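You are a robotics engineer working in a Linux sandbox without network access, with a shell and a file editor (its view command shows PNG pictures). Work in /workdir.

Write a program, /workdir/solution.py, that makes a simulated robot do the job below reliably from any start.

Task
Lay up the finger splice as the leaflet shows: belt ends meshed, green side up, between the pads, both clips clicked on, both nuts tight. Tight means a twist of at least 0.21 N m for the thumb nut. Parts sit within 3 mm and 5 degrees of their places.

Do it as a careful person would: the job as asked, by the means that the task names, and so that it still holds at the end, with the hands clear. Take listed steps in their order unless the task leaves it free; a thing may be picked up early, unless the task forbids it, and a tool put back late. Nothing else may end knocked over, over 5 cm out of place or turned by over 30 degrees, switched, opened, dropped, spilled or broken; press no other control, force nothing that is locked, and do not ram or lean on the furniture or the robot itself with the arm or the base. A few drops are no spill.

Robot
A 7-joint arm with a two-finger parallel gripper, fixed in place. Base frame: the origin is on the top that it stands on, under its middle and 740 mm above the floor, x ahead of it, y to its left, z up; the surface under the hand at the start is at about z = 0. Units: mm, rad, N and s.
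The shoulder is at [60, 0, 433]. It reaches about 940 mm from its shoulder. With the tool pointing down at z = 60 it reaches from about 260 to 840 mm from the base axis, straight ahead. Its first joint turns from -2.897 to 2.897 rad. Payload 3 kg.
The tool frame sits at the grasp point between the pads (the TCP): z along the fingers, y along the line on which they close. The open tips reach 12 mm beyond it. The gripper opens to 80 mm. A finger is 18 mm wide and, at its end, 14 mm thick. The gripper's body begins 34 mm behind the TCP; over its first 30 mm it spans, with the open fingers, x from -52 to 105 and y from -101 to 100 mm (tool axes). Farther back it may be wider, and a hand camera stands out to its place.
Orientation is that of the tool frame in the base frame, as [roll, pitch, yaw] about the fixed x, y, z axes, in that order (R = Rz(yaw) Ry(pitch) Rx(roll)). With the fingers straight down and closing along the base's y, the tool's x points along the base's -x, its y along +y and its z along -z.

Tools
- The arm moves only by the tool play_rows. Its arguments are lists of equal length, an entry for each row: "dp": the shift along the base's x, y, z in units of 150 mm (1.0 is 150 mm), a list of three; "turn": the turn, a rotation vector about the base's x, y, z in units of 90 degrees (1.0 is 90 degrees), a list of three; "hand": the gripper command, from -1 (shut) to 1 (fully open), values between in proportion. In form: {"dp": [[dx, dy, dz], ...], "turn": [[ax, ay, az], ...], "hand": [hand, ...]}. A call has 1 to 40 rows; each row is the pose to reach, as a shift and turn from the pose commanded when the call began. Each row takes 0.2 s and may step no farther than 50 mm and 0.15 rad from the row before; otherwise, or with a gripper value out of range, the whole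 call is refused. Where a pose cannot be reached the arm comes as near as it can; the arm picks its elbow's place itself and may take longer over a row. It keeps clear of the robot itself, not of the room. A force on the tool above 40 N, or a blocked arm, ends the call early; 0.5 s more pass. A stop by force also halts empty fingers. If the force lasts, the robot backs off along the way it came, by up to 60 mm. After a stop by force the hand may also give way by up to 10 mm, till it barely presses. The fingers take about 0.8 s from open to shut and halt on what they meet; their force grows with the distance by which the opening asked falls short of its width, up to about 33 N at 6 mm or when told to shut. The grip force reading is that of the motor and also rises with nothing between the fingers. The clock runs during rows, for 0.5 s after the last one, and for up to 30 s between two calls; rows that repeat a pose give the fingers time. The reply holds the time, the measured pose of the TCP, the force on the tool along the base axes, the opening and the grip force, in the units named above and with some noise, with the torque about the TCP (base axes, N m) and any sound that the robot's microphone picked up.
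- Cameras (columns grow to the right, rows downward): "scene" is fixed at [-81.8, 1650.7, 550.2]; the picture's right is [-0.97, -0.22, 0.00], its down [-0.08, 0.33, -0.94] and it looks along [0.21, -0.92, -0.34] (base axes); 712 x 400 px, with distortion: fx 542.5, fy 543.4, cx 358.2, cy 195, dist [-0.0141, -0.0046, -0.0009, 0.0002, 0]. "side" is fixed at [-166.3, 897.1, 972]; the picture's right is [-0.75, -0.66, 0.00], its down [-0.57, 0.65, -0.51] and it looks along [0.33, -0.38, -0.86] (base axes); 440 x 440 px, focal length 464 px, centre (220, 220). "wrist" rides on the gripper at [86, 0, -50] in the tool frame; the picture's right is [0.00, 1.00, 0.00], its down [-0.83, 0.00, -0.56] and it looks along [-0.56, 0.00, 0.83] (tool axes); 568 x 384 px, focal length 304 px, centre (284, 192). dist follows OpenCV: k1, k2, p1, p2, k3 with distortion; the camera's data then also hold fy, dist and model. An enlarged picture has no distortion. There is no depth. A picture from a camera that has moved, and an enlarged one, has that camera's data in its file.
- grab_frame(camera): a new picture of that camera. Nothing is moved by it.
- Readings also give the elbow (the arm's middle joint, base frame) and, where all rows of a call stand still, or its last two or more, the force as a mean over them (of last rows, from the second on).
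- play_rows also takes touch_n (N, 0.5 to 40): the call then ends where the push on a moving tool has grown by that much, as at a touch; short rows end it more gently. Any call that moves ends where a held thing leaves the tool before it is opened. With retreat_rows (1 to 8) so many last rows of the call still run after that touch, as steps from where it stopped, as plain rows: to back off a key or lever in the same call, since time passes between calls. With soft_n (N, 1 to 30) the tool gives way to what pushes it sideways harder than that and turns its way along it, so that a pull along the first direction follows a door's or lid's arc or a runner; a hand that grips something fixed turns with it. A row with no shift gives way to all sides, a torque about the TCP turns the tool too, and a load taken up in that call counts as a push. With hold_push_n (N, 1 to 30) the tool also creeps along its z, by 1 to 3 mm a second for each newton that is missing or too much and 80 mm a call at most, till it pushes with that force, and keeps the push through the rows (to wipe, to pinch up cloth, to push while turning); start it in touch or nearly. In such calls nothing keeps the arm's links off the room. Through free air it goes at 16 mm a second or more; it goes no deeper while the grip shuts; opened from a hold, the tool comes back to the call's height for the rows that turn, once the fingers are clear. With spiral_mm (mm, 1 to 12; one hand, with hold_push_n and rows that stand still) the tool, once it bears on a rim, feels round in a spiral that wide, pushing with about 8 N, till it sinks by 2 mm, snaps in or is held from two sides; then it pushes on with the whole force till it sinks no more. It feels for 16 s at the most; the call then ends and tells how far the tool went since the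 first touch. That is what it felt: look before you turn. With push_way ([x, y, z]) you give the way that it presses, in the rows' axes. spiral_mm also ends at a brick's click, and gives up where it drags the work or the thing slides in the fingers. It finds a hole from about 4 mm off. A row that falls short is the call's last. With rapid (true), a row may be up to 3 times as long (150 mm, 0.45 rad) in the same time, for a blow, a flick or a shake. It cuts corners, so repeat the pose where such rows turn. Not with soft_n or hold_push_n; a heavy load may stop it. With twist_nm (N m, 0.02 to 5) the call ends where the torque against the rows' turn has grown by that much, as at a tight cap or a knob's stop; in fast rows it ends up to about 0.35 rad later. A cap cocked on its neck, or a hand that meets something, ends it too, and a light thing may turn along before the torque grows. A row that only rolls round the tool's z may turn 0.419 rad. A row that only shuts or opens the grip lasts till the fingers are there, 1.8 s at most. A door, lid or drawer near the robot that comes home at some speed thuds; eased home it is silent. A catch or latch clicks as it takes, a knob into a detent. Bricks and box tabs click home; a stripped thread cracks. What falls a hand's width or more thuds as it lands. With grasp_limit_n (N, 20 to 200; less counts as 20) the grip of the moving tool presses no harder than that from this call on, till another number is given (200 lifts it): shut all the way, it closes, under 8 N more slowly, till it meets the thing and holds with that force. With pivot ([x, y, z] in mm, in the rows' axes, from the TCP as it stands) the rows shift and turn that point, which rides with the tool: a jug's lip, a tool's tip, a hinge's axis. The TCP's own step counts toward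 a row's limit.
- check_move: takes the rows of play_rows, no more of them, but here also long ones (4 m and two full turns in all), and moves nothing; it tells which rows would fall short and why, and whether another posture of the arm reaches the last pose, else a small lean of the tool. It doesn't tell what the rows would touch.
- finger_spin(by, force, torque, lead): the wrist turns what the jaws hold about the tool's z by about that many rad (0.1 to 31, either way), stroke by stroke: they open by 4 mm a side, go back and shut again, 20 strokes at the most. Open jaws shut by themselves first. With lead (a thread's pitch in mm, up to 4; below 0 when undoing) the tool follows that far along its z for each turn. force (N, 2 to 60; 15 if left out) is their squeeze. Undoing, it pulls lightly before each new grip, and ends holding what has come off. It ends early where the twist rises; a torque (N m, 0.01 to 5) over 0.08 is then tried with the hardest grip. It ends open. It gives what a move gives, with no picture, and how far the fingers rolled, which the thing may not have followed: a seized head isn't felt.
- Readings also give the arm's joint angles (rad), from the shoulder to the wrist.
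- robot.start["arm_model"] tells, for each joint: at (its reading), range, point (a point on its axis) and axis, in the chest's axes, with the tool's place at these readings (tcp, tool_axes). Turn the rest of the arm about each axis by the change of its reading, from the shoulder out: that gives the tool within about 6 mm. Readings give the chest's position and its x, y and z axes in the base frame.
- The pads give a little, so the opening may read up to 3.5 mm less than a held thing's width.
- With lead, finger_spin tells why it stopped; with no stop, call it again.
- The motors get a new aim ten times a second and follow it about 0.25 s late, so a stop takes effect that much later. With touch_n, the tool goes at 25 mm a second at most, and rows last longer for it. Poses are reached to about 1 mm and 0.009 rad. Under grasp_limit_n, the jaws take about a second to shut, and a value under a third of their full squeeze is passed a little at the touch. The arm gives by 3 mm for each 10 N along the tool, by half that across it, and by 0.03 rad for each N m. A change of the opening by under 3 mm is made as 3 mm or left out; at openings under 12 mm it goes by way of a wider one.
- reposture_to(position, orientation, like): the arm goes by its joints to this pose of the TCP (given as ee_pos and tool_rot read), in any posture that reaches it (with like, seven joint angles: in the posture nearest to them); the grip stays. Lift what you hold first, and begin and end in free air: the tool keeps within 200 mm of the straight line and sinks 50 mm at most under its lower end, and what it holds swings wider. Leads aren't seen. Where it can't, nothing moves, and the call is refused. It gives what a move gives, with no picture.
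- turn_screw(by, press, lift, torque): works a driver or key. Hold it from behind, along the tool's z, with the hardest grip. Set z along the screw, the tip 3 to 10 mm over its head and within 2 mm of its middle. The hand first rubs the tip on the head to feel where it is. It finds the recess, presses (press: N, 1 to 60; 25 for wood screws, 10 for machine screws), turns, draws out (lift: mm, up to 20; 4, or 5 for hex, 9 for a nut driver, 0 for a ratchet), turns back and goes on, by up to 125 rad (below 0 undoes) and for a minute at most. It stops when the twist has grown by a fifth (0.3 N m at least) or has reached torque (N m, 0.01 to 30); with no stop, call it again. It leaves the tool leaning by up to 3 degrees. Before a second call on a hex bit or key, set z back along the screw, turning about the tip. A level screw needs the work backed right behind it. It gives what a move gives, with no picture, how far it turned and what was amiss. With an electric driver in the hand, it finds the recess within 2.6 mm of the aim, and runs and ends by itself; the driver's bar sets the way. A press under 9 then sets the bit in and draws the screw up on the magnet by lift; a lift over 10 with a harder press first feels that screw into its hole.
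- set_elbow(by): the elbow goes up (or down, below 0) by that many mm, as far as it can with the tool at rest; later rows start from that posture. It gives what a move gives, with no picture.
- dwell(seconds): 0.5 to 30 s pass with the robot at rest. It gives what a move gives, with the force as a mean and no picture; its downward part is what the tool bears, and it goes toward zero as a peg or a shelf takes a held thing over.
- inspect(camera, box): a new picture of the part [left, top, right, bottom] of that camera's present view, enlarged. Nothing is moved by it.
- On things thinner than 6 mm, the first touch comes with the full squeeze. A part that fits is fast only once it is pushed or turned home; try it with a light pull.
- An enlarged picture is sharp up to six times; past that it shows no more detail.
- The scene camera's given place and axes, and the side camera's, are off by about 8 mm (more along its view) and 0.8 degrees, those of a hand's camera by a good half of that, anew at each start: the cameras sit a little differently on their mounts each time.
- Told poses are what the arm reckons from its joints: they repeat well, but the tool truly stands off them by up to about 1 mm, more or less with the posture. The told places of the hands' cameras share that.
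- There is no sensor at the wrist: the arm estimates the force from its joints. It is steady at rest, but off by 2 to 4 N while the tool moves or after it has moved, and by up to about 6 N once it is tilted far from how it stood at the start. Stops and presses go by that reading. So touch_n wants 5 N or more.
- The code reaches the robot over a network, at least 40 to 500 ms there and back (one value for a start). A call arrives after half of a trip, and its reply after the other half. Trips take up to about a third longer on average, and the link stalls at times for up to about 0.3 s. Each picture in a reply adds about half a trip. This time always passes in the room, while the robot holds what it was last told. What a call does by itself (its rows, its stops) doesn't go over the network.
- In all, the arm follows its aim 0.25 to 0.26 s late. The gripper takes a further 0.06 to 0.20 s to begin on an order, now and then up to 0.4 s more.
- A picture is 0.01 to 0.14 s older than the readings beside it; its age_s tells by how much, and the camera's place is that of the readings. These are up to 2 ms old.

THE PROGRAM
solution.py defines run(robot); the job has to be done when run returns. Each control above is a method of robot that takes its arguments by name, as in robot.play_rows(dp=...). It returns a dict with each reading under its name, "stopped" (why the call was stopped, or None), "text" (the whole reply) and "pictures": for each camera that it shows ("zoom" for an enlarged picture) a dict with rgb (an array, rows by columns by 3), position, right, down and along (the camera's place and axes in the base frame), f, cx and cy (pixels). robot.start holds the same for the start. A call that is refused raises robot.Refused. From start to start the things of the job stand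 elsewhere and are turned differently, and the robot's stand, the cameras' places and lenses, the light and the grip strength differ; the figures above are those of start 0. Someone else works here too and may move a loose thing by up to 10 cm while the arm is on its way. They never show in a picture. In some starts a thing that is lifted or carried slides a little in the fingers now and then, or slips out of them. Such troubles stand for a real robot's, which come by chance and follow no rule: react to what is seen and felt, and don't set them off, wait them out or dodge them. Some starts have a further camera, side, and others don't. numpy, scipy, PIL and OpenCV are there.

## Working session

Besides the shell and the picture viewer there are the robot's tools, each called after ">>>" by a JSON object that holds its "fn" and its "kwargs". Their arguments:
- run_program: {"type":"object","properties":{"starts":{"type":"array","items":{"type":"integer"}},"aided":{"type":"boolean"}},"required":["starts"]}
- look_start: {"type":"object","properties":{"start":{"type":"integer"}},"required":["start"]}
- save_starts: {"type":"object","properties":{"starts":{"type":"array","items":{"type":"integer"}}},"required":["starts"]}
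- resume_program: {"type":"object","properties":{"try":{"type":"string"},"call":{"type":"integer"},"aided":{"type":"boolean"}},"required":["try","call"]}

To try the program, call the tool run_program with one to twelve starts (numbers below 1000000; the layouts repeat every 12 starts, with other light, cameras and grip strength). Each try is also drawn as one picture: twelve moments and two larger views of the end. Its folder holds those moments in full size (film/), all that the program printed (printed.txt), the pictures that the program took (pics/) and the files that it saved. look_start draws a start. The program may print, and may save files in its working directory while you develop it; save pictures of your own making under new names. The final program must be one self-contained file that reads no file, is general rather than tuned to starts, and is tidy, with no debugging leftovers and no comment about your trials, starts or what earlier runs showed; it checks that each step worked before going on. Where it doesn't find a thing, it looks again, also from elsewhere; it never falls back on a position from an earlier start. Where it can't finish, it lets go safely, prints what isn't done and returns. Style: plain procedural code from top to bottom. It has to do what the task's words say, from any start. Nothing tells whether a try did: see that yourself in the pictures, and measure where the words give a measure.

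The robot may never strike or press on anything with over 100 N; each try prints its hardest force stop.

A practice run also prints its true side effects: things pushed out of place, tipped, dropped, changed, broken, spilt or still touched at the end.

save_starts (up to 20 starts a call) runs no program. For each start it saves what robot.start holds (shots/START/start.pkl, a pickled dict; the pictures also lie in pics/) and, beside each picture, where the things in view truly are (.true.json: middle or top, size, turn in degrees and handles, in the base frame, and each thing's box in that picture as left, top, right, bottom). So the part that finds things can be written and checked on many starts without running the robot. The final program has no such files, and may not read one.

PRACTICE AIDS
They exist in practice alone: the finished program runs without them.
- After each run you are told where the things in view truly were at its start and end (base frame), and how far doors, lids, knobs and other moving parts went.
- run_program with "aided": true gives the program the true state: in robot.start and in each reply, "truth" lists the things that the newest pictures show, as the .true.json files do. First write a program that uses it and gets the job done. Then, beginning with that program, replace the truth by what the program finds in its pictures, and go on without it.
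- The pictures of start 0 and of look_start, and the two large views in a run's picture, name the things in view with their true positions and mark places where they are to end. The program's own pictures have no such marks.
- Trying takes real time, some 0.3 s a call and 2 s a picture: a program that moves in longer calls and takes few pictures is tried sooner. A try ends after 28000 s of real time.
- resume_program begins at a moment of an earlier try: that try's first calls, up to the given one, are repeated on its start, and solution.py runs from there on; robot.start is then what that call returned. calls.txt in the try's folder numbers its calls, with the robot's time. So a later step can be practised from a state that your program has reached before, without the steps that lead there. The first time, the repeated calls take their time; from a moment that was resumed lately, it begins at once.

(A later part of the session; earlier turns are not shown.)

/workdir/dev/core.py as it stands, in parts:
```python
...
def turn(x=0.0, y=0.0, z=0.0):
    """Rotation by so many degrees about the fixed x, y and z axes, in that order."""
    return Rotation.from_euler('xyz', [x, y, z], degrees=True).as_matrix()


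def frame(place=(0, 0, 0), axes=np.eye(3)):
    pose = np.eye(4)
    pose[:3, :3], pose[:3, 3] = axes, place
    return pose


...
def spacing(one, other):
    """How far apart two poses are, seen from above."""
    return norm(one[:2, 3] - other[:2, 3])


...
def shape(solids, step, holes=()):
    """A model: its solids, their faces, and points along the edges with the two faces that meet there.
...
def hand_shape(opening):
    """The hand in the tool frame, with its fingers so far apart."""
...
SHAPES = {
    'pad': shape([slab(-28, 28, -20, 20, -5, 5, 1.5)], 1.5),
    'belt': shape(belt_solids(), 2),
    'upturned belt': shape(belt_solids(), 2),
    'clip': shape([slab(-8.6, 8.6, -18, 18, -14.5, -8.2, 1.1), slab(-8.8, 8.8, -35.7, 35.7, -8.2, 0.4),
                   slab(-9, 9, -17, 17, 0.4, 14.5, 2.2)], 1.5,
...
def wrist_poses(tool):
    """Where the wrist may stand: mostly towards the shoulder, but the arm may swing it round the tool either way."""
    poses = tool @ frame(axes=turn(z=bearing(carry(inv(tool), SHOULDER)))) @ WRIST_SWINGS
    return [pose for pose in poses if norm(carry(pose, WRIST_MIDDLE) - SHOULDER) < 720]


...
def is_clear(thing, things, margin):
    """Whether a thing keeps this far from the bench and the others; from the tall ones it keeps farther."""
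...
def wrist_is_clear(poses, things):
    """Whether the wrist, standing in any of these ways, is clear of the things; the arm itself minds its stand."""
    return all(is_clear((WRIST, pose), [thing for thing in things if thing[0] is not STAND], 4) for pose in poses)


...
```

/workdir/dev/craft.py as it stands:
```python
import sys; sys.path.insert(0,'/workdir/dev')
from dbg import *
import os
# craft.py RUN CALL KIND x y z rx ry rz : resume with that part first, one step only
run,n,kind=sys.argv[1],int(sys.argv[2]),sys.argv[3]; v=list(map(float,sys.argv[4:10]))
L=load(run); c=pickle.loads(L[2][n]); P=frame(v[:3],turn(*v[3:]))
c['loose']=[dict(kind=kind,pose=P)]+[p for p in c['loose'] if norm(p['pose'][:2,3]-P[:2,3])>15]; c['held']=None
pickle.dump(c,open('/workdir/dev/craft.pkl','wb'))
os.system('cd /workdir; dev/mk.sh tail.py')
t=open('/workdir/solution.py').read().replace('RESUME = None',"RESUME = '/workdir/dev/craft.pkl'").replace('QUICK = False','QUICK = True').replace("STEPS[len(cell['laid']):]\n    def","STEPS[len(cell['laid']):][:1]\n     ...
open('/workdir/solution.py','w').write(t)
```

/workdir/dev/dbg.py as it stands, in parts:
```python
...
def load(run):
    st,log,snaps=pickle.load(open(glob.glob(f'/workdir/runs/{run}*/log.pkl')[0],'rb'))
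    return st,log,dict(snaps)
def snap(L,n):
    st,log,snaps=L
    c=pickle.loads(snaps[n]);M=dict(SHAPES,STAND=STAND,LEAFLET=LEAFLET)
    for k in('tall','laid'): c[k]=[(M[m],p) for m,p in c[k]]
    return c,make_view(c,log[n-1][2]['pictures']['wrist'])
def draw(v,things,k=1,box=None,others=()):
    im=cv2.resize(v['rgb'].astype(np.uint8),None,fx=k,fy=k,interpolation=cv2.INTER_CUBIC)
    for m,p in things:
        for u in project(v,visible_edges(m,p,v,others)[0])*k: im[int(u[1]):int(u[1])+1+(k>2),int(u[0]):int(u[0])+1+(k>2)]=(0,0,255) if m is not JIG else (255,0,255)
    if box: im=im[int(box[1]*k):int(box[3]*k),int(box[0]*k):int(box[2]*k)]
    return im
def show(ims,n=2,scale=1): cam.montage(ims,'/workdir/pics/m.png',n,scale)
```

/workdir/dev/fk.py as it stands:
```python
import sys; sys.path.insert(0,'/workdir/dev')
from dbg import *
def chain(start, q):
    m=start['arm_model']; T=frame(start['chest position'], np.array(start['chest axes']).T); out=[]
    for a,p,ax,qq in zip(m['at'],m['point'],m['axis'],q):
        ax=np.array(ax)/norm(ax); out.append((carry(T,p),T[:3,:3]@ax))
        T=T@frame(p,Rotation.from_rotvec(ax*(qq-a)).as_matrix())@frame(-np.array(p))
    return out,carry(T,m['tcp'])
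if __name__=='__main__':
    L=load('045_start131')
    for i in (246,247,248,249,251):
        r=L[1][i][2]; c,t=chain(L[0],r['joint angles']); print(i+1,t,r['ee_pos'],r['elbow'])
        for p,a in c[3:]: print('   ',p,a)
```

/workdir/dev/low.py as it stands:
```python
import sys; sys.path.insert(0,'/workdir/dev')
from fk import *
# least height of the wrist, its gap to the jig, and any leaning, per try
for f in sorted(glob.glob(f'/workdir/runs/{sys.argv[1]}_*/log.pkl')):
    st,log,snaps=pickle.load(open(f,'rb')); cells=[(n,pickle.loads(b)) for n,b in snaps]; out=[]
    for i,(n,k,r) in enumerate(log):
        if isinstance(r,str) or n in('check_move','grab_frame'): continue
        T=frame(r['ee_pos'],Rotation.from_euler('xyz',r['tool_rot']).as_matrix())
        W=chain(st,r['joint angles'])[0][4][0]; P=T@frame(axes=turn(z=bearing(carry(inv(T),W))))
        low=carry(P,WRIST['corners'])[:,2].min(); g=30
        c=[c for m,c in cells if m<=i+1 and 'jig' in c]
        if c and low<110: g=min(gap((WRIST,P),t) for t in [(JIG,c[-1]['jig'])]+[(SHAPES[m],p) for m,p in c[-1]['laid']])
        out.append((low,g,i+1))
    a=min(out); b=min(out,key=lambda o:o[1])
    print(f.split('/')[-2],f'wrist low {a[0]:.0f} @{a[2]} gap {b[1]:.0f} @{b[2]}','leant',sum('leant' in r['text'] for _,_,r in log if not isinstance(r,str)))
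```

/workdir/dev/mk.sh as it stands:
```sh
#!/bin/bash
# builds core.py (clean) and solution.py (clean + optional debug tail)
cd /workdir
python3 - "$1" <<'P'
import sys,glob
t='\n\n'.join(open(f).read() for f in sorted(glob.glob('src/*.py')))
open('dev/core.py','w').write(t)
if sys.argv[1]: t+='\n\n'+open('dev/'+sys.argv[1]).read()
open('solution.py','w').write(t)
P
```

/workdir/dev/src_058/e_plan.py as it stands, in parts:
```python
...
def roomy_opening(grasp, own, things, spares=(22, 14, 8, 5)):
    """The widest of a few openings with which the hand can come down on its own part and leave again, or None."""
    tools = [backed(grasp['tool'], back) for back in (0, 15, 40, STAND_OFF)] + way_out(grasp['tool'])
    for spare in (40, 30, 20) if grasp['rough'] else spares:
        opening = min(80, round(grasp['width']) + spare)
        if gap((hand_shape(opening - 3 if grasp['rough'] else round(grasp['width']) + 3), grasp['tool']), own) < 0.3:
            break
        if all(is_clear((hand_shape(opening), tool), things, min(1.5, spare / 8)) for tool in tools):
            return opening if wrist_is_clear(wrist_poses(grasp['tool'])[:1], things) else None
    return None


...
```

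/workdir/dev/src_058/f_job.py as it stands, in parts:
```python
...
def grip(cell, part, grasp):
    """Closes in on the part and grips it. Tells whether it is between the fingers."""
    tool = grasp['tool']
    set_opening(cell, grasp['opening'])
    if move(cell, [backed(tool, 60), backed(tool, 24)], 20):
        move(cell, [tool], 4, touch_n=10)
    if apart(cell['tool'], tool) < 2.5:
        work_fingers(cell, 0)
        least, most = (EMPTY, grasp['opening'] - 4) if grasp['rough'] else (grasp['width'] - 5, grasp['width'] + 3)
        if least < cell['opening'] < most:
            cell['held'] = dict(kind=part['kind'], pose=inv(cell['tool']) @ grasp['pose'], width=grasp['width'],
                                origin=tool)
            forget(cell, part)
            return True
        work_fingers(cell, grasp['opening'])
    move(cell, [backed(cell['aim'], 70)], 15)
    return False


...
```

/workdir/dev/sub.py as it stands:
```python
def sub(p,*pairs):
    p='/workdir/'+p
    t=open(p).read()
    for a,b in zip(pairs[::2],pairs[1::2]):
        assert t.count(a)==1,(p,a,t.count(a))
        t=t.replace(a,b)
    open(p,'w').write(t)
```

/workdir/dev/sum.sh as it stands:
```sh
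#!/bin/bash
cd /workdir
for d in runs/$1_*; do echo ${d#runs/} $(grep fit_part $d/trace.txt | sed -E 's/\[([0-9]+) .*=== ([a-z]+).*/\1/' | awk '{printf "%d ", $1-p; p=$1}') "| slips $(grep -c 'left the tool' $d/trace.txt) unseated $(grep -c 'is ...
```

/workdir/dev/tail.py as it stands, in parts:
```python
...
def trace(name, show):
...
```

>>> {"fn": "run_program", "kwargs": {"starts": [1271,1322,1351,1284,1307,1353,1209,1266,1318,1336,1344,1225]}}

```text
start 1271: the program ran to its end; ended at 1123 s after 394 calls; force stops 0; side effects: none; picture: runs/066_start1271/film.png
truly, at the start (base frame, mm): fingered belt end middle [758.0, -187.0, 17.0], turned 177.0 degrees; silicone pad middle [219.0, -228.0, 5.0], turned 107.0 degrees; fingered belt end middle [754.0, -261.0, 17.0], turned 177.0 degrees; silicone pad middle [64.0, -331.0, 5.0], turned 171.0 degrees; pressure plate middle [271.0, -24.0, 6.0], turned -109.0 degrees; hold-down clip middle [674.0, -435.0, 14.0], turned 167.0 degrees; thumb nut middle [233.0, -297.0, 9.0], turned 177.0 degrees; hold-down clip middle [767.0, -414.0, 9.0], turned 30.0 degrees; thumb nut middle [5.0, -230.0, 9.0], turned -7.0 degrees
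truly, at the end (base frame, mm): fingered belt end middle [384.0, -230.0, 28.0], turned 0.0 degrees; silicone pad middle [451.0, -230.0, 21.0], turned -180.0 degrees; fingered belt end middle [516.0, -230.0, 28.0], turned 180.0 degrees; silicone pad middle [451.0, -230.0, 36.0], turned 0.0 degrees; pressure plate middle [451.0, -230.0, 47.0], turned 0.0 degrees; hold-down clip middle [328.0, -230.0, 46.0], turned 0.0 degrees; thumb nut middle [450.0, -278.0, 62.0], turned 151.0 degrees; hold-down clip middle [572.0, -230.0, 46.0], turned 180.0 degrees; thumb nut middle [450.0, -182.0, 62.0], turned -2.0 degrees; leaflet middle [378.0, -494.0, 133.0], turned -170.0 degrees; belt rest middle [765.0, -225.0, 7.0], turned 177.0 degrees
The belt slipped out of the fingers; looking for it.
The clip slipped out of the fingers; looking for it.
The nut slipped out of the fingers; looking for it.
The splice is laid up.

start 1322: the program ran to its end; ended at 1050 s after 316 calls; force stops 0; side effects: none; picture: runs/066_start1322/film.png
truly, at the start (base frame, mm): fingered belt end middle [559.0, 470.0, 17.0], turned -121.0 degrees; silicone pad middle [239.0, 20.0, 5.0], turned -132.0 degrees; fingered belt end middle [622.0, 432.0, 17.0], turned -121.0 degrees; silicone pad middle [277.0, -66.0, 5.0], turned -153.0 degrees; pressure plate middle [258.0, -286.0, 6.0], turned -25.0 degrees; hold-down clip middle [709.0, 267.0, 9.0], turned -134.0 degrees; thumb nut middle [320.0, -137.0, 9.0], turned 162.0 degrees; hold-down clip middle [834.0, 274.0, 14.0], turned -135.0 degrees; thumb nut middle [229.0, -123.0, 9.0], turned -108.0 degrees; belt rest middle [595.0, 459.0, 7.0], turned -121.0 degrees
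truly, at the end (base frame, mm): fingered belt end middle [435.0, 109.0, 28.0], turned 45.0 degrees; silicone pad middle [481.0, 156.0, 21.0], turned 45.0 degrees; fingered belt end middle [528.0, 202.0, 28.0], turned -135.0 degrees; silicone pad middle [481.0, 155.0, 36.0], turned 45.0 degrees; pressure plate middle [480.0, 156.0, 47.0], turned 45.0 degrees; hold-down clip middle [395.0, 69.0, 46.0], turned 45.0 degrees; thumb nut middle [515.0, 122.0, 62.0], turned 63.0 degrees; hold-down clip middle [567.0, 242.0, 46.0], turned -135.0 degrees; thumb nut middle [447.0, 189.0, 62.0], turned -72.0 degrees; leaflet middle [641.0, -87.0, 133.0], turned -146.0 degrees; belt rest middle [595.0, 459.0, 7.0], turned -121.0 degrees
The splice is laid up.

start 1351: the program ran to its end; ended at 949 s after 328 calls; force stops 0; side effects: none; picture: runs/066_start1351/film.png
truly, at the start (base frame, mm): fingered belt end middle [131.0, 784.0, 17.0], turned -109.0 degrees; silicone pad middle [78.0, 310.0, 5.0], turned -125.0 degrees; fingered belt end middle [201.0, 760.0, 17.0], turned -109.0 degrees; silicone pad middle [192.0, 77.0, 5.0], turned -101.0 degrees; pressure plate middle [372.0, 382.0, 6.0], turned -131.0 degrees; hold-down clip middle [369.0, 687.0, 14.0], turned -95.0 degrees; thumb nut middle [290.0, 155.0, 9.0], turned -4.0 degrees; hold-down clip middle [432.0, 738.0, 9.0], turned -81.0 degrees; thumb nut middle [414.0, 133.0, 9.0], turned -124.0 degrees; leaflet middle [567.0, 419.0, 133.0], turned -87.0 degrees
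truly, at the end (base frame, mm): fingered belt end middle [230.0, 384.0, 28.0], turned 90.0 degrees; silicone pad middle [229.0, 450.0, 21.0], turned -90.0 degrees; fingered belt end middle [230.0, 517.0, 28.0], turned -90.0 degrees; silicone pad middle [229.0, 450.0, 36.0], turned -90.0 degrees; pressure plate middle [230.0, 451.0, 47.0], turned -90.0 degrees; hold-down clip middle [230.0, 328.0, 46.0], turned -90.0 degrees; thumb nut middle [278.0, 450.0, 62.0], turned -29.0 degrees; hold-down clip middle [230.0, 572.0, 46.0], turned 90.0 degrees; thumb nut middle [182.0, 450.0, 62.0], turned -2.0 degrees; leaflet middle [567.0, 419.0, 133.0], turned -87.0 degrees; belt rest middle [170.0, 780.0, 7.0], turned -109.0 degrees
The nut slipped out of the fingers; looking for it.
The nut slipped out of the fingers; looking for it.
The splice is laid up.

start 1284: the program ran to its end; ended at 964 s after 310 calls; force stops 0; side effects: none; picture: runs/066_start1284/film.png
truly, at the start (base frame, mm): fingered belt end middle [119.0, 717.0, 17.0], turned -51.0 degrees; silicone pad middle [131.0, 269.0, 5.0], turned -39.0 degrees; fingered belt end middle [176.0, 763.0, 17.0], turned -51.0 degrees; silicone pad middle [242.0, 49.0, 5.0], turned 158.0 degrees; pressure plate middle [376.0, -34.0, 6.0], turned 65.0 degrees; hold-down clip middle [363.0, 694.0, 14.0], turned -77.0 degrees; thumb nut middle [379.0, 233.0, 9.0], turned -58.0 degrees; hold-down clip middle [348.0, 619.0, 14.0], turned -118.0 degrees; thumb nut middle [274.0, 154.0, 9.0], turned -57.0 degrees; leaflet middle [567.0, 428.0, 133.0], turned -101.0 degrees
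truly, at the end (base frame, mm): fingered belt end middle [230.0, 516.0, 28.0], turned -90.0 degrees; silicone pad middle [230.0, 451.0, 21.0], turned -90.0 degrees; fingered belt end middle [230.0, 384.0, 28.0], turned 90.0 degrees; silicone pad middle [229.0, 451.0, 36.0], turned -90.0 degrees; pressure plate middle [230.0, 450.0, 47.0], turned -90.0 degrees; hold-down clip middle [230.0, 572.0, 46.0], turned -90.0 degrees; thumb nut middle [278.0, 450.0, 62.0], turned 42.0 degrees; hold-down clip middle [230.0, 328.0, 46.0], turned -90.0 degrees; thumb nut middle [182.0, 450.0, 62.0], turned -82.0 degrees; belt rest middle [141.0, 747.0, 7.0], turned -51.0 degrees; leaflet middle [567.0, 428.0, 133.0], turned -101.0 degrees
The pad slipped out of the fingers; looking for it.
The splice is laid up.

start 1307: the program ran to its end; ended at 1198 s after 438 calls; force stops 1, the hardest at 46 N; side effects: none; picture: runs/066_start1307/film.png
truly, at the start (base frame, mm): fingered belt end middle [758.0, -187.0, 17.0], turned 177.0 degrees; silicone pad middle [219.0, -228.0, 5.0], turned 107.0 degrees; fingered belt end middle [754.0, -261.0, 17.0], turned 177.0 degrees; silicone pad middle [64.0, -331.0, 5.0], turned 171.0 degrees; pressure plate middle [271.0, -24.0, 6.0], turned -109.0 degrees; hold-down clip middle [674.0, -435.0, 14.0], turned 167.0 degrees; thumb nut middle [233.0, -297.0, 9.0], turned 177.0 degrees; hold-down clip middle [767.0, -414.0, 9.0], turned 30.0 degrees; thumb nut middle [5.0, -230.0, 9.0], turned -7.0 degrees
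truly, at the end (base frame, mm): fingered belt end middle [385.0, -230.0, 28.0], turned 0.0 degrees; silicone pad middle [450.0, -230.0, 21.0], turned -180.0 degrees; fingered belt end middle [516.0, -230.0, 28.0], turned -180.0 degrees; silicone pad middle [450.0, -230.0, 36.0], turned 0.0 degrees; pressure plate middle [451.0, -230.0, 47.0], turned 0.0 degrees; hold-down clip middle [328.0, -230.0, 46.0], turned 0.0 degrees; thumb nut middle [450.0, -278.0, 62.0], turned 179.0 degrees; hold-down clip middle [572.0, -230.0, 46.0], turned 0.0 degrees; thumb nut middle [450.0, -182.0, 62.0], turned 0.0 degrees; leaflet middle [378.0, -494.0, 133.0], turned -170.0 degrees; belt rest middle [765.0, -225.0, 7.0], turned 177.0 degrees
The belt slipped out of the fingers; looking for it.
The belt slipped out of the fingers; looking for it.
The clip slipped out of the fingers; looking for it.
The nut slipped out of the fingers; looking for it.
The nut slipped out of the fingers; looking for it.
The splice is laid up.

start 1353: the program ran to its end; ended at 728 s after 252 calls; force stops 0; side effects: none; picture: runs/066_start1353/film.png
truly, at the start (base frame, mm): fingered belt end middle [757.0, -105.0, 17.0], turned -146.0 degrees; silicone pad middle [230.0, -246.0, 5.0], turned -151.0 degrees; fingered belt end middle [799.0, -166.0, 17.0], turned -146.0 degrees; silicone pad middle [144.0, -150.0, 5.0], turned -54.0 degrees; pressure plate middle [374.0, -372.0, 6.0], turned -110.0 degrees; hold-down clip middle [687.0, -305.0, 14.0], turned -158.0 degrees; thumb nut middle [152.0, -337.0, 9.0], turned -151.0 degrees; hold-down clip middle [714.0, -389.0, 9.0], turned 61.0 degrees; thumb nut middle [119.0, -271.0, 9.0], turned -162.0 degrees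; leaflet middle [428.0, -561.0, 133.0], turned 175.0 degrees
truly, at the end (base frame, mm): fingered belt end middle [516.0, -230.0, 28.0], turned -180.0 degrees; silicone pad middle [450.0, -230.0, 21.0], turned 0.0 degrees; fingered belt end middle [384.0, -230.0, 28.0], turned 0.0 degrees; silicone pad middle [450.0, -230.0, 36.0], turned 0.0 degrees; pressure plate middle [450.0, -230.0, 47.0], turned 0.0 degrees; hold-down clip middle [328.0, -230.0, 46.0], turned 180.0 degrees; thumb nut middle [450.0, -278.0, 62.0], turned -170.0 degrees; hold-down clip middle [572.0, -230.0, 46.0], turned 0.0 degrees; thumb nut middle [450.0, -182.0, 62.0], turned 146.0 degrees; leaflet middle [428.0, -561.0, 133.0], turned 175.0 degrees; belt rest middle [786.0, -131.0, 7.0], turned -146.0 degrees
The splice is laid up.

start 1209: the program ran to its end; ended at 777 s after 253 calls; force stops 0; side effects: none; picture: runs/066_start1209/film.png
truly, at the start (base frame, mm): fingered belt end middle [757.0, -105.0, 17.0], turned -146.0 degrees; silicone pad middle [230.0, -246.0, 5.0], turned -151.0 degrees; fingered belt end middle [799.0, -166.0, 17.0], turned -146.0 degrees; silicone pad middle [144.0, -150.0, 5.0], turned -54.0 degrees; pressure plate middle [374.0, -372.0, 6.0], turned -110.0 degrees; hold-down clip middle [687.0, -305.0, 14.0], turned -158.0 degrees; thumb nut middle [152.0, -337.0, 9.0], turned -151.0 degrees; hold-down clip middle [714.0, -389.0, 9.0], turned 61.0 degrees; thumb nut middle [119.0, -271.0, 9.0], turned -162.0 degrees; leaflet middle [428.0, -561.0, 133.0], turned 175.0 degrees
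truly, at the end (base frame, mm): fingered belt end middle [517.0, -230.0, 28.0], turned 180.0 degrees; silicone pad middle [450.0, -230.0, 21.0], turned -1.0 degrees; fingered belt end middle [384.0, -230.0, 28.0], turned 0.0 degrees; silicone pad middle [450.0, -230.0, 36.0], turned 0.0 degrees; pressure plate middle [450.0, -230.0, 47.0], turned 0.0 degrees; hold-down clip middle [328.0, -230.0, 46.0], turned -180.0 degrees; thumb nut middle [450.0, -278.0, 62.0], turned -173.0 degrees; hold-down clip middle [572.0, -230.0, 46.0], turned 0.0 degrees; thumb nut middle [450.0, -182.0, 62.0], turned 173.0 degrees; leaflet middle [428.0, -561.0, 133.0], turned 175.0 degrees; belt rest middle [786.0, -131.0, 7.0], turned -146.0 degrees
The splice is laid up.

start 1266: the program ran to its end; ended at 858 s after 289 calls; force stops 0; side effects: none; picture: runs/066_start1266/film.png
truly, at the start (base frame, mm): fingered belt end middle [598.0, 355.0, 17.0], turned -154.0 degrees; silicone pad middle [191.0, 23.0, 5.0], turned -119.0 degrees; fingered belt end middle [630.0, 288.0, 17.0], turned -154.0 degrees; silicone pad middle [143.0, -133.0, 5.0], turned 68.0 degrees; pressure plate middle [464.0, -50.0, 6.0], turned 30.0 degrees; hold-down clip middle [576.0, 98.0, 14.0], turned -158.0 degrees; thumb nut middle [244.0, -213.0, 9.0], turned -133.0 degrees; hold-down clip middle [680.0, 125.0, 9.0], turned 108.0 degrees; thumb nut middle [98.0, -221.0, 9.0], turned 137.0 degrees; belt rest middle [622.0, 325.0, 7.0], turned -154.0 degrees
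truly, at the end (base frame, mm): fingered belt end middle [363.0, 38.0, 28.0], turned 45.0 degrees; silicone pad middle [410.0, 85.0, 21.0], turned 45.0 degrees; fingered belt end middle [457.0, 132.0, 28.0], turned -135.0 degrees; silicone pad middle [410.0, 85.0, 36.0], turned -135.0 degrees; pressure plate middle [410.0, 85.0, 47.0], turned -135.0 degrees; hold-down clip middle [324.0, -1.0, 46.0], turned -135.0 degrees; thumb nut middle [444.0, 51.0, 62.0], turned -107.0 degrees; hold-down clip middle [496.0, 171.0, 46.0], turned 45.0 degrees; thumb nut middle [376.0, 119.0, 62.0], turned 97.0 degrees; belt rest middle [622.0, 325.0, 7.0], turned -155.0 degrees; leaflet middle [612.0, -234.0, 133.0], turned -135.0 degrees
The splice is laid up.

start 1318: the program ran to its end; ended at 985 s after 339 calls; force stops 0; side effects: none; picture: runs/066_start1318/film.png
truly, at the start (base frame, mm): fingered belt end middle [591.0, 470.0, 17.0], turned -124.0 degrees; silicone pad middle [319.0, 153.0, 5.0], turned -168.0 degrees; fingered belt end middle [652.0, 429.0, 17.0], turned -124.0 degrees; silicone pad middle [211.0, 109.0, 5.0], turned -139.0 degrees; pressure plate middle [521.0, -31.0, 6.0], turned 115.0 degrees; hold-down clip middle [766.0, 171.0, 9.0], turned -77.0 degrees; thumb nut middle [354.0, -172.0, 9.0], turned -146.0 degrees; hold-down clip middle [840.0, 309.0, 9.0], turned 50.0 degrees; thumb nut middle [239.0, -109.0, 9.0], turned -149.0 degrees; belt rest middle [626.0, 457.0, 7.0], turned -124.0 degrees
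truly, at the end (base frame, mm): fingered belt end middle [434.0, 109.0, 28.0], turned 45.0 degrees; silicone pad middle [481.0, 156.0, 21.0], turned -135.0 degrees; fingered belt end middle [528.0, 202.0, 28.0], turned -135.0 degrees; silicone pad middle [481.0, 156.0, 36.0], turned 45.0 degrees; pressure plate middle [481.0, 156.0, 47.0], turned -135.0 degrees; hold-down clip middle [395.0, 69.0, 46.0], turned 45.0 degrees; thumb nut middle [515.0, 122.0, 62.0], turned -124.0 degrees; hold-down clip middle [567.0, 242.0, 46.0], turned 45.0 degrees; thumb nut middle [447.0, 190.0, 62.0], turned -124.0 degrees; leaflet middle [747.0, -69.0, 133.0], turned -132.0 degrees; belt rest middle [626.0, 457.0, 7.0], turned -124.0 degrees
The splice is laid up.

start 1336: the program ran to its end; ended at 953 s after 297 calls; force stops 0; side effects: none; picture: runs/066_start1336/film.png
truly, at the start (base frame, mm): fingered belt end middle [585.0, 331.0, 17.0], turned -146.0 degrees; silicone pad middle [256.0, -143.0, 5.0], turned -110.0 degrees; fingered belt end middle [626.0, 269.0, 17.0], turned -146.0 degrees; silicone pad middle [137.0, -175.0, 5.0], turned -143.0 degrees; pressure plate middle [445.0, -78.0, 6.0], turned -75.0 degrees; hold-down clip middle [623.0, 47.0, 9.0], turned -34.0 degrees; thumb nut middle [334.0, -225.0, 9.0], turned -170.0 degrees; hold-down clip middle [820.0, 270.0, 9.0], turned 16.0 degrees; thumb nut middle [186.0, -212.0, 9.0], turned 158.0 degrees; belt rest middle [613.0, 305.0, 7.0], turned -146.0 degrees
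truly, at the end (base frame, mm): fingered belt end middle [363.0, 38.0, 28.0], turned 45.0 degrees; silicone pad middle [411.0, 85.0, 21.0], turned -135.0 degrees; fingered belt end middle [457.0, 132.0, 28.0], turned -135.0 degrees; silicone pad middle [411.0, 85.0, 36.0], turned -135.0 degrees; pressure plate middle [411.0, 85.0, 47.0], turned 45.0 degrees; hold-down clip middle [324.0, -1.0, 46.0], turned 45.0 degrees; thumb nut middle [444.0, 51.0, 62.0], turned -140.0 degrees; hold-down clip middle [496.0, 171.0, 46.0], turned 45.0 degrees; thumb nut middle [376.0, 119.0, 62.0], turned -146.0 degrees; belt rest middle [613.0, 305.0, 7.0], turned -146.0 degrees; leaflet middle [745.0, -93.0, 133.0], turned -138.0 degrees
The splice is laid up.

start 1344: the program ran to its end; ended at 820 s after 265 calls; force stops 0; side effects: none; picture: runs/066_start1344/film.png
truly, at the start (base frame, mm): fingered belt end middle [119.0, 717.0, 17.0], turned -51.0 degrees; silicone pad middle [131.0, 269.0, 5.0], turned -39.0 degrees; fingered belt end middle [176.0, 763.0, 17.0], turned -51.0 degrees; silicone pad middle [242.0, 49.0, 5.0], turned 158.0 degrees; pressure plate middle [376.0, -34.0, 6.0], turned 65.0 degrees; hold-down clip middle [363.0, 694.0, 14.0], turned -77.0 degrees; thumb nut middle [379.0, 233.0, 9.0], turned -58.0 degrees; hold-down clip middle [348.0, 619.0, 14.0], turned -118.0 degrees; thumb nut middle [274.0, 154.0, 9.0], turned -57.0 degrees; roll of belting middle [570.0, -130.0, 20.0], turned 90.0 degrees; leaflet middle [567.0, 428.0, 133.0], turned -101.0 degrees
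truly, at the end (base frame, mm): fingered belt end middle [230.0, 516.0, 28.0], turned -90.0 degrees; silicone pad middle [229.0, 451.0, 21.0], turned -90.0 degrees; fingered belt end middle [230.0, 384.0, 28.0], turned 90.0 degrees; silicone pad middle [230.0, 450.0, 36.0], turned -90.0 degrees; pressure plate middle [230.0, 450.0, 47.0], turned -90.0 degrees; hold-down clip middle [230.0, 572.0, 46.0], turned -90.0 degrees; thumb nut middle [278.0, 450.0, 62.0], turned 36.0 degrees; hold-down clip middle [230.0, 328.0, 46.0], turned -90.0 degrees; thumb nut middle [182.0, 450.0, 62.0], turned -46.0 degrees; belt rest middle [142.0, 747.0, 7.0], turned -51.0 degrees; leaflet middle [567.0, 428.0, 133.0], turned -101.0 degrees
The splice is laid up.

start 1225: the program ran to its end; ended at 836 s after 283 calls; force stops 0; side effects: none; picture: runs/066_start1225/film.png
truly, at the start (base frame, mm): fingered belt end middle [616.0, 545.0, 17.0], turned -102.0 degrees; silicone pad middle [287.0, 198.0, 5.0], turned -92.0 degrees; fingered belt end middle [688.0, 529.0, 17.0], turned -102.0 degrees; silicone pad middle [319.0, 9.0, 5.0], turned -107.0 degrees; pressure plate middle [568.0, 98.0, 6.0], turned 14.0 degrees; hold-down clip middle [726.0, 391.0, 9.0], turned 33.0 degrees; thumb nut middle [459.0, -42.0, 9.0], turned -121.0 degrees; hold-down clip middle [726.0, 276.0, 9.0], turned -24.0 degrees; thumb nut middle [415.0, -88.0, 9.0], turned -151.0 degrees
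truly, at the end (base frame, mm): fingered belt end middle [528.0, 273.0, 28.0], turned -135.0 degrees; silicone pad middle [481.0, 226.0, 21.0], turned 45.0 degrees; fingered belt end middle [434.0, 180.0, 28.0], turned 45.0 degrees; silicone pad middle [481.0, 226.0, 36.0], turned 45.0 degrees; pressure plate middle [481.0, 226.0, 47.0], turned 45.0 degrees; hold-down clip middle [567.0, 312.0, 46.0], turned 45.0 degrees; thumb nut middle [515.0, 192.0, 62.0], turned -72.0 degrees; hold-down clip middle [395.0, 140.0, 46.0], turned 45.0 degrees; thumb nut middle [447.0, 260.0, 62.0], turned -88.0 degrees; leaflet middle [739.0, -7.0, 133.0], turned -136.0 degrees
The splice is laid up.
```

```bash
cd /workdir; dev/sum.sh 058; python3 dev/low.py 058; grep -c "look_again False" runs/058*/trace.txt | tr '\n' ' ' | sed 's/runs.058_start//g; s/.trace.txt//g'
```

```text
058_* | slips  unseated  nograsp  lost  failed  force  refused  gripF  holdF grep: runs/058_*/trace.txt: No such file or directory
grep: runs/058_*/trace.txt: No such file or directory
grep: runs/058_*/trace.txt: No such file or directory
grep: runs/058_*/trace.txt: No such file or directory
grep: runs/058_*/trace.txt: No such file or directory
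grep: runs/058_*/trace.txt: No such file or directory
grep: runs/058_*/trace.txt: No such file or directory
grep: runs/058_*/trace.txt: No such file or directory
grep: runs/058_*/trace.txt: No such file or directory
grep: runs/058_*/trace.txt: No such file or directory
grep: runs/058*/trace.txt: No such file or directory
```

```bash
cd /workdir; dev/sum.sh 066; python3 dev/low.py 066 | awk '{print $1,$4,$7,$10}' | tr '\n' ';'; echo; grep -c "look_again False" runs/066*/trace.txt | tr '\n' ' ' | sed 's/runs.066_start//g; s/.trace.txt//g'; echo; grep -B7 -A6 "passed its limit" runs/066_start1307/trace.txt | cut -c1-210
```

```text
066_start1209 44 17 18 19 33 31 17 38 35 | slips 0 unseated 0 nograsp 0 lost 0 failed 0 force 0 refused 0 gripF 0 holdF 0
066_start1225 44 19 18 47 46 18 17 38 35 | slips 0 unseated 0 nograsp 0 lost 0 failed 0 force 0 refused 0 gripF 0 holdF 0
066_start1266 56 17 18 17 31 33 19 35 62 | slips 0 unseated 0 nograsp 0 lost 0 failed 0 force 0 refused 0 gripF 0 holdF 0
066_start1271 44 31 18 21 82 20 19 46 112 | slips 3 unseated 0 nograsp 0 lost 0 failed 0 force 0 refused 0 gripF 1 holdF 0
066_start1284 45 17 18 31 19 61 28 39 51 | slips 1 unseated 0 nograsp 0 lost 0 failed 0 force 0 refused 0 gripF 1 holdF 0
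066_start1307 42 17 131 35 63 20 19 61 49 | slips 5 unseated 0 nograsp 0 lost 0 failed 0 force 1 refused 0 gripF 1 holdF 0
066_start1318 42 19 18 47 62 33 17 43 57 | slips 0 unseated 0 nograsp 0 lost 0 failed 0 force 0 refused 0 gripF 0 holdF 0
066_start1322 64 17 30 44 35 18 18 35 54 | slips 0 unseated 0 nograsp 0 lost 0 failed 0 force 0 refused 0 gripF 0 holdF 0
066_start1336 44 17 20 45 51 18 17 35 49 | slips 0 unseated 0 nograsp 0 lost 0 failed 0 force 0 refused 0 gripF 0 holdF 0
066_start1344 45 17 18 19 19 32 33 46 35 | slips 0 unseated 0 nograsp 0 lost 0 failed 0 force 0 refused 0 gripF 1 holdF 0
066_start1351 45 17 18 21 57 33 17 58 61 | slips 2 unseated 0 nograsp 0 lost 0 failed 0 force 0 refused 0 gripF 0 holdF 0
066_start1353 44 17 18 20 33 31 17 35 36 | slips 0 unseated 0 nograsp 0 lost 0 failed 0 force 0 refused 0 gripF 0 holdF 0
066_start1209 122 30 0;066_start1225 104 30 0;066_start1266 121 30 0;066_start1271 74 30 0;066_start1284 165 30 0;066_start1307 72 30 0;066_start1318 76 30 0;066_start1322 104 30 0;066_start1336 108 30 0;066_start1344 161 30 0;066_start1351 61 19 0;066_start1353 119 30 0;
1209:0 1225:0 1266:1 1271:0 1284:1 1307:1 1318:0 1322:0 1336:0 1344:0 1351:0 1353:0 
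[65 132s] grip True opening 39.1 held [6.4 0.  5.8][180.   -0.1  -0.1] 
[67 134s] check_hold True [6.3 0.2 8.6][179.9  -0.2  -0.1] sup 0.97 
[69 138s]   ! play_rows stopped in row 18: the held thing left the tool; the commanded pose is now the measured one [-1.0, -1.2, 0.2]
[73 146s] find_near belt near [ 572.4 -238.9   86. ] -> [ 632.2 -248.1   12.5][-36.8   0.4 -89.5] in jig [182.4 -19.2  12.6][-36.8   0.5 -89.7] off [346.79  28.62] (8.1s)
[74 146s] choose_grasp belt polar [640.06 -26.55  13.2    0.    -0.   -32.88] w 40 open 80 cost 19.0 final False (18.4s)
[76 176s] look_again True [ 632.1 -248.2   12.8][-36.8   0.1 -89.7] 
[79 183s] grip True opening 14.9 held [42.3 29.4 11.9][ 180.    -0.2 -150.9] 
[80 185s]   ! play_rows stopped in row 3: the force on the tool passed its limit at 46 N (the readings are from after the stop); the commanded pose is now the measured one [3.3, -2.6, -0.3]
[86 199s] set_down [467.6 -44.4   2.2][ 0.  0. -0.] 
[87 199s] choose_grasp belt polar [404.02  -6.31  13.2    0.     0.     6.27] w 40 open 62 cost 0.0 final True 
[89 202s] look_again True [492.2 -74.    2.5][ 0.  -0.  33.1] 
[90 202s] choose_grasp belt polar [434.13 -10.25  13.25   0.03  -0.02  43.35] w 40 open 62 cost 0.0 final True 
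[92 205s] look_again False [492.2 -74.    2.5][ 0.  -0.  33.1] 
[126 285s] find_near belt near [492.24 -73.95   2.51] -> [487.  -67.5  19.1][-90.6  -0.1  29.1] in jig [ 37.7 161.8  19.5][-90.5  -0.2  28.9] off [240.85  31.96] (15.0s)
```

```bash
cd /workdir; cat > /tmp/a.py <<'E'
import sys; sys.path.insert(0,'/workdir/dev')
from dbg import *
ims=[]
for run,n,P in (('066_start1307',76,frame((632.1,-248.2,12.8),turn(-36.8,.1,-89.7))),('055_start158',85,frame((529.9,258.1,34.2),turn(59.5,.2,-119.9)))):
    L=load(run); c,v=snap(L,n)
    for k in range(n+1,n+7):
        name,kw,r=L[1][k-1]
        if name=='play_rows': print(k,r['time'],r['ee_pos'],r['grip_width'],r['ft_force'],r['ft_torque'],str(r['stopped'])[:50])
    r=L[1][n+2][2]; T=frame(r['ee_pos'],Rotation.from_euler('xyz',r['tool_rot']).as_matrix())
    fingers=shape(hand_shape(round(r['grip_width']))['solids'][:4],2)
    ims.append(draw(v,[(SHAPES['belt'],P),(fingers,T)],1))
show(ims,2,1)
E
python3 /tmp/a.py
```

```text
77 178.6 [632.7, -286.4, 37.4] 79.7 [-0.6, -1.4, -1.1] [0.22, 0.05, -0.04] None
78 180.9 [631.9, -286.0, 13.8] 79.7 [-1.4, -2.6, 2.3] [0.39, -0.1, 0.13] None
79 183.4 [627.2, -299.4, 13.3] 14.9 [-9.9, -24.6, 0.0] [0.07, -0.08, -0.12] None
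80 184.6 [629.5, -299.8, 14.6] 13.6 [3.3, -2.6, -0.3] [-0.01, 0.0, -0.65] stopped in row 3: the force on the tool passed its
82 191.5 [518.1, -50.3, 58.8] 4.7 [-3.5, -1.7, 0.9] [0.13, -0.29, 0.07] None
86 199.8 [561.4, 311.5, 48.2] 79.4 [1.3, -1.0, 1.7] [0.05, 0.25, 0.13] None
87 202.2 [561.0, 312.2, 23.9] 79.4 [0.9, -0.4, 1.7] [-0.11, 0.05, 0.02] None
88 208.7 [563.2, 319.4, 25.1] 30.2 [8.8, 16.2, -3.2] [0.15, -0.43, 0.59] None
89 209.9 [563.8, 317.2, 28.3] 30.4 [0.7, 1.3, 1.2] [-0.2, -0.06, 0.05] stopped in row 3: the force on the tool passed its
91 216.4 [360.6, 372.3, 56.2] 4.5 [-1.0, 0.5, 1.0] [-0.14, -0.05, 0.17] None
```

View /workdir/pics/m.png

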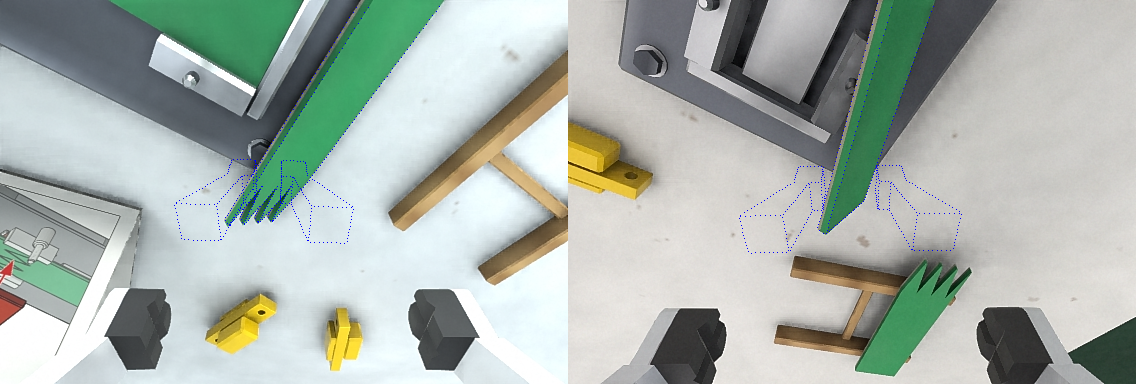

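```bash
cd /workdir; cat > /tmp/e.py <<'E'
import sys; sys.path.insert(0,'dev')
from sub import sub
sub('src/e_plan.py',
"""    \"\"\"The widest of a few openings with which the hand can come down on its own part and leave again, or None.\"\"\"
""","""    \"\"\"The widest of a few openings with which the hand can come down on its own part, shut and leave; or None.\"\"\"
    tightest = round(grasp['width'] * (0.6 if grasp['rough'] else 1))
""",
"""        if all(is_clear((hand_shape(opening), tool), things, min(1.5, spare / 8)) for tool in tools):
            return opening if wrist_is_clear(wrist_poses(grasp['tool'])[:1], things) else None
""","""        if all(is_clear((hand_shape(opening), tool), things, min(1.5, spare / 8)) for tool in tools):
            if all(is_clear((hand_shape(less), grasp['tool']), things, -0.5) for less in range(tightest, opening, 24)):
                return opening if wrist_is_clear(wrist_poses(grasp['tool'])[:1], things) else None
""")
sub('src/f_job.py',
"""        if least < cell['opening'] < most:
""","""        # A hand that was pushed aside has caught something that is fixed.
        if least < cell['opening'] < most and spacing(cell['tool'], tool) < 5:
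""")
E
python3 /tmp/e.py; awk 'length>120' src/*.py; cat > /tmp/a.py <<'E'
import sys; sys.path.insert(0,'/workdir/dev')
from dbg import *
import re
out=[]
for d in sorted(glob.glob('runs/066_*'))+sorted(glob.glob('runs/055_*')):
    st,log,_=pickle.load(open(d+'/log.pkl','rb'))
    for m in re.finditer(r'^\[(\d+) \d+s\] grip True',open(d+'/trace.txt').read(),re.M):
        n=int(m[1]); out.append((round(float(norm(np.subtract(log[n-1][2]['ee_pos'],log[n-2][2]['ee_pos'])[:2])),1),d[5:],n))
print(len(out),sorted(out)[-8:])
E
python3 /tmp/a.py; python3 dev/craft.py 066_start1307 73 belt 632 -248 40 0 0 -89.7
```

```text
469 [(1.0, '055_start159', 463), (1.0, '066_start1344', 51), (1.2, '066_start1209', 33), (1.3, '055_start156', 134), (1.4, '055_start167', 83), (1.8, '055_start156', 99), (7.5, '055_start158', 88), (14.2, '066_start1307', 79)]
```

>>> {"fn": "resume_program", "kwargs": {"try": "066_start1307", "call": 73}}

```text
start 1307: the program ran to its end; ended at 742 s after 72 calls; force stops 0; side effects: none; picture: runs/067_start1307/film.png
truly, at the start (base frame, mm): fingered belt end middle [758.0, -187.0, 17.0], turned 177.0 degrees; silicone pad middle [219.0, -228.0, 5.0], turned 107.0 degrees; fingered belt end middle [754.0, -261.0, 17.0], turned 177.0 degrees; silicone pad middle [64.0, -331.0, 5.0], turned 171.0 degrees; pressure plate middle [271.0, -24.0, 6.0], turned -109.0 degrees; hold-down clip middle [674.0, -435.0, 14.0], turned 167.0 degrees; thumb nut middle [233.0, -297.0, 9.0], turned 177.0 degrees; hold-down clip middle [767.0, -414.0, 9.0], turned 30.0 degrees; thumb nut middle [5.0, -230.0, 9.0], turned -7.0 degrees
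truly, at the end (base frame, mm): fingered belt end middle [632.0, -249.0, 14.0], turned -90.0 degrees; silicone pad middle [450.0, -230.0, 21.0], turned -180.0 degrees; fingered belt end middle [516.0, -230.0, 29.0], turned -180.0 degrees; silicone pad middle [64.0, -331.0, 5.0], turned 171.0 degrees; pressure plate middle [271.0, -24.0, 6.0], turned -109.0 degrees; hold-down clip middle [674.0, -435.0, 14.0], turned 167.0 degrees; thumb nut middle [233.0, -297.0, 9.0], turned 177.0 degrees; hold-down clip middle [767.0, -414.0, 9.0], turned 30.0 degrees; thumb nut middle [5.0, -230.0, 9.0], turned -7.0 degrees; belt rest middle [765.0, -225.0, 7.0], turned 177.0 degrees
Stopped: the belt would not go in. Not done:
```

```bash
cd /workdir; grep -v "check_move\|tidy_arm" $(ls -d runs/0*_start1307 | tail -1)/trace.txt | cut -c1-180 | head -24; python3 dev/craft.py 055_start158 82 belt 530 258 50 0 0 -120
```

```text
[0 0s] STEP 2 belt
[1 0s] choose_grasp belt polar [621.06 -22.93  46.     0.     0.   -66.77] w 40 open 45 cost 0.0 final True 
[3 151s] look_again True [ 629.2 -249.3    2.4][ -0.    0.  -89.5] 
[3 151s] choose_grasp belt None (27.0s)
[7 187s] find_near belt near [ 629.19 -249.34    2.44] -> [ 631.9 -248.5   12.2][-36.5   0.5 -89.6] in jig [182.1 -19.7  12.3][-36.5   0.6 -89.8] off [346.63  28.95] (6.9s)
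[7 187s] choose_grasp belt None (23.3s)
[7 187s] slide_free [ 631.9 -248.5   12.2][-36.5   0.5 -89.6] tool [ 656.6 -160.9  210.5][-179.7  -18.   156.2] 
[11 222s] find_near belt near [ 631.94 -248.54   12.18] -> [ 632.1 -248.4   12.1][-36.4   0.7 -89.5] in jig [182.3 -19.5  12.2][-36.4   0.8 -89.7] off [346.64  29.21] (6.8s)
[11 222s] choose_grasp belt None (23.1s)
[11 222s] slide_free [ 632.1 -248.4   12.1][-36.4   0.7 -89.5] tool [ 659.  -160.4  210.2][-179.9  -17.9  156.6] 
[15 258s] find_near belt near [ 632.08 -248.42   12.1 ] -> [ 632.1 -248.3   12.4][-36.4   0.4 -89.6] in jig [182.3 -19.4  12.5][-36.4   0.5 -89.8] off [346.82  28.66] (7.3s)
[15 258s] choose_grasp belt None (24.2s)
[15 258s] slide_free [ 632.1 -248.3   12.4][-36.4   0.4 -89.6] tool [ 659.1 -159.6  210.2][-179.9  -17.9  156.5] 
[19 293s] find_near belt near [ 632.07 -248.29   12.36] -> [ 631.8 -248.4   13.2][-36.6   0.4 -89.6] in jig [182.  -19.5  13.3][-36.6   0.5 -89.8] off [346.46  27.92] (7.2s)
[19 293s] choose_grasp belt None (23.8s)
[19 293s] slide_free [ 631.8 -248.4   13.2][-36.6   0.4 -89.6] tool [ 658.5 -159.4  210.8][-179.9  -17.9  156.6] 
[23 328s] find_near belt near [ 631.78 -248.4    13.21] -> [ 632.2 -248.8   12.6][-36.5   0.8 -89.5] in jig [182.4 -19.9  12.7][-36.5   0.9 -89.7] off [346.77  28.75] (6.7s)
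[23 328s] choose_grasp belt None (22.7s)
[23 328s] slide_free [ 632.2 -248.8   12.6][-36.5   0.8 -89.5] tool [ 659.  -160.3  210.2][-179.9  -17.9  156.6] 
[27 364s] find_near belt near [ 632.21 -248.82   12.62] -> [ 632.3 -248.7   11.9][-36.4   1.1 -89.5] in jig [182.5 -19.8  12. ][-36.3   1.2 -89.6] off [346.81  29.72] (6.6s)
[27 364s] choose_grasp belt None (22.6s)
[27 364s] slide_free [ 632.3 -248.7   11.9][-36.4   1.1 -89.5] tool [ 659.5 -159.9  210.1][-179.9  -17.9  156.6] 
[31 399s] find_near belt near [ 632.3  -248.71   11.88] -> [ 631.5 -248.6   14.7][-36.9  -0.3 -89.7] in jig [181.7 -19.7  14.8][-36.9  -0.2 -89.9] off [346.29  26.6 ] (6.6s)
[31 399s] choose_grasp belt None (22.9s)
```

>>> {"fn": "resume_program", "kwargs": {"try": "055_start158", "call": 82}}

```text
start 158: the program ran to its end; ended at 255 s after 41 calls; force stops 0; side effects: none; picture: runs/068_start158/film.png
truly, at the start (base frame, mm): fingered belt end middle [559.0, 470.0, 17.0], turned -121.0 degrees; silicone pad middle [239.0, 20.0, 5.0], turned -132.0 degrees; fingered belt end middle [622.0, 432.0, 17.0], turned -121.0 degrees; silicone pad middle [277.0, -66.0, 5.0], turned -153.0 degrees; pressure plate middle [258.0, -286.0, 6.0], turned -25.0 degrees; hold-down clip middle [709.0, 267.0, 9.0], turned -134.0 degrees; thumb nut middle [320.0, -137.0, 9.0], turned 162.0 degrees; hold-down clip middle [834.0, 274.0, 14.0], turned -135.0 degrees; thumb nut middle [229.0, -123.0, 9.0], turned -108.0 degrees; leaflet middle [641.0, -87.0, 133.0], turned -146.0 degrees; roll of belting middle [311.0, -495.0, 20.0], turned 45.0 degrees
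truly, at the end (base frame, mm): fingered belt end middle [558.0, 470.0, 17.0], turned -121.0 degrees; silicone pad middle [480.0, 156.0, 21.0], turned -135.0 degrees; fingered belt end middle [528.0, 202.0, 29.0], turned -135.0 degrees; silicone pad middle [277.0, -66.0, 5.0], turned -153.0 degrees; pressure plate middle [258.0, -286.0, 6.0], turned -25.0 degrees; hold-down clip middle [709.0, 267.0, 9.0], turned -134.0 degrees; thumb nut middle [320.0, -137.0, 9.0], turned 162.0 degrees; hold-down clip middle [834.0, 274.0, 14.0], turned -135.0 degrees; thumb nut middle [229.0, -123.0, 9.0], turned -108.0 degrees; leaflet middle [641.0, -87.0, 133.0], turned -146.0 degrees; belt rest middle [595.0, 459.0, 7.0], turned -121.0 degrees
The splice is laid up.
```

```bash
cd /workdir; grep -v "check_move\|tidy_arm" $(ls -d runs/0*_start158 | tail -1)/trace.txt | cut -c1-180 | head -24
```

```text
[0 0s] STEP 1 belt
[1 0s] choose_grasp belt polar [541.3   29.09  56.     0.     0.    30.91] w 40 open 62 cost 0.0 final True 
[3 182s] look_again False [530. 258.  50.][   0.    0. -120.] 
[7 189s] find_near belt near [530. 258.  50.] -> [529.7 258.   34.7][  59.7   -0.  -119.8] in jig [107.4  37.6  34.5][  59.7   -0.  -164.8] off [81.58 24.59] (6.8s)
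[8 189s] choose_grasp belt polar [515.16  26.25  49.    25.15  16.97  33.94] w 5 open 13 cost 12.0 final False 
[10 200s] look_again True [529.8 258.1  34.7][  59.7   -0.1 -119.8] 
[13 206s] grip True opening 4.2 held [-30.    0.3  16.2][-89.9  -0.3  -0.2] 
[18 217s]   ! play_rows stopped in row 7: TOUCH [-0.5, -0.3, 1.8]
[20 221s] set_down [364.1 301.1   3.6][  0.    0.  -60.7] 
[21 221s] choose_grasp belt polar [429.56  45.49  13.2   -0.    -0.    73.84] w 40 open 62 cost 0.0 final True 
[23 224s] look_again True [377.7 308.    2.7][  0.   -0.  -58.8] 
[24 224s] choose_grasp belt polar [443.86  44.87  13.21  -0.01  -0.02  76.37] w 40 open 62 cost 0.0 final True 
[26 227s] look_again True [377.7 308.2   2.7][  0.   -0.1 -58.8] 
[29 234s] grip True opening 38.7 held [ 6.2  0.1 10.6][-179.9    0.3    0.2] 
[31 236s] check_hold True [ 6.7  0.  10.5][-179.9    0.3    0.1] sup 0.94 
[35 243s] check_hold True [ 6.8  0.  10.5][-179.8    0.3    0.1] sup 0.89 
[36 247s] lower belt -0.2 [ 0.73 -0.21 -0.19  0.01 -0.02 -0.04] 
[40 253s] is_seated True 
[40 253s] fit_part =========== belt done (11.1s)
```

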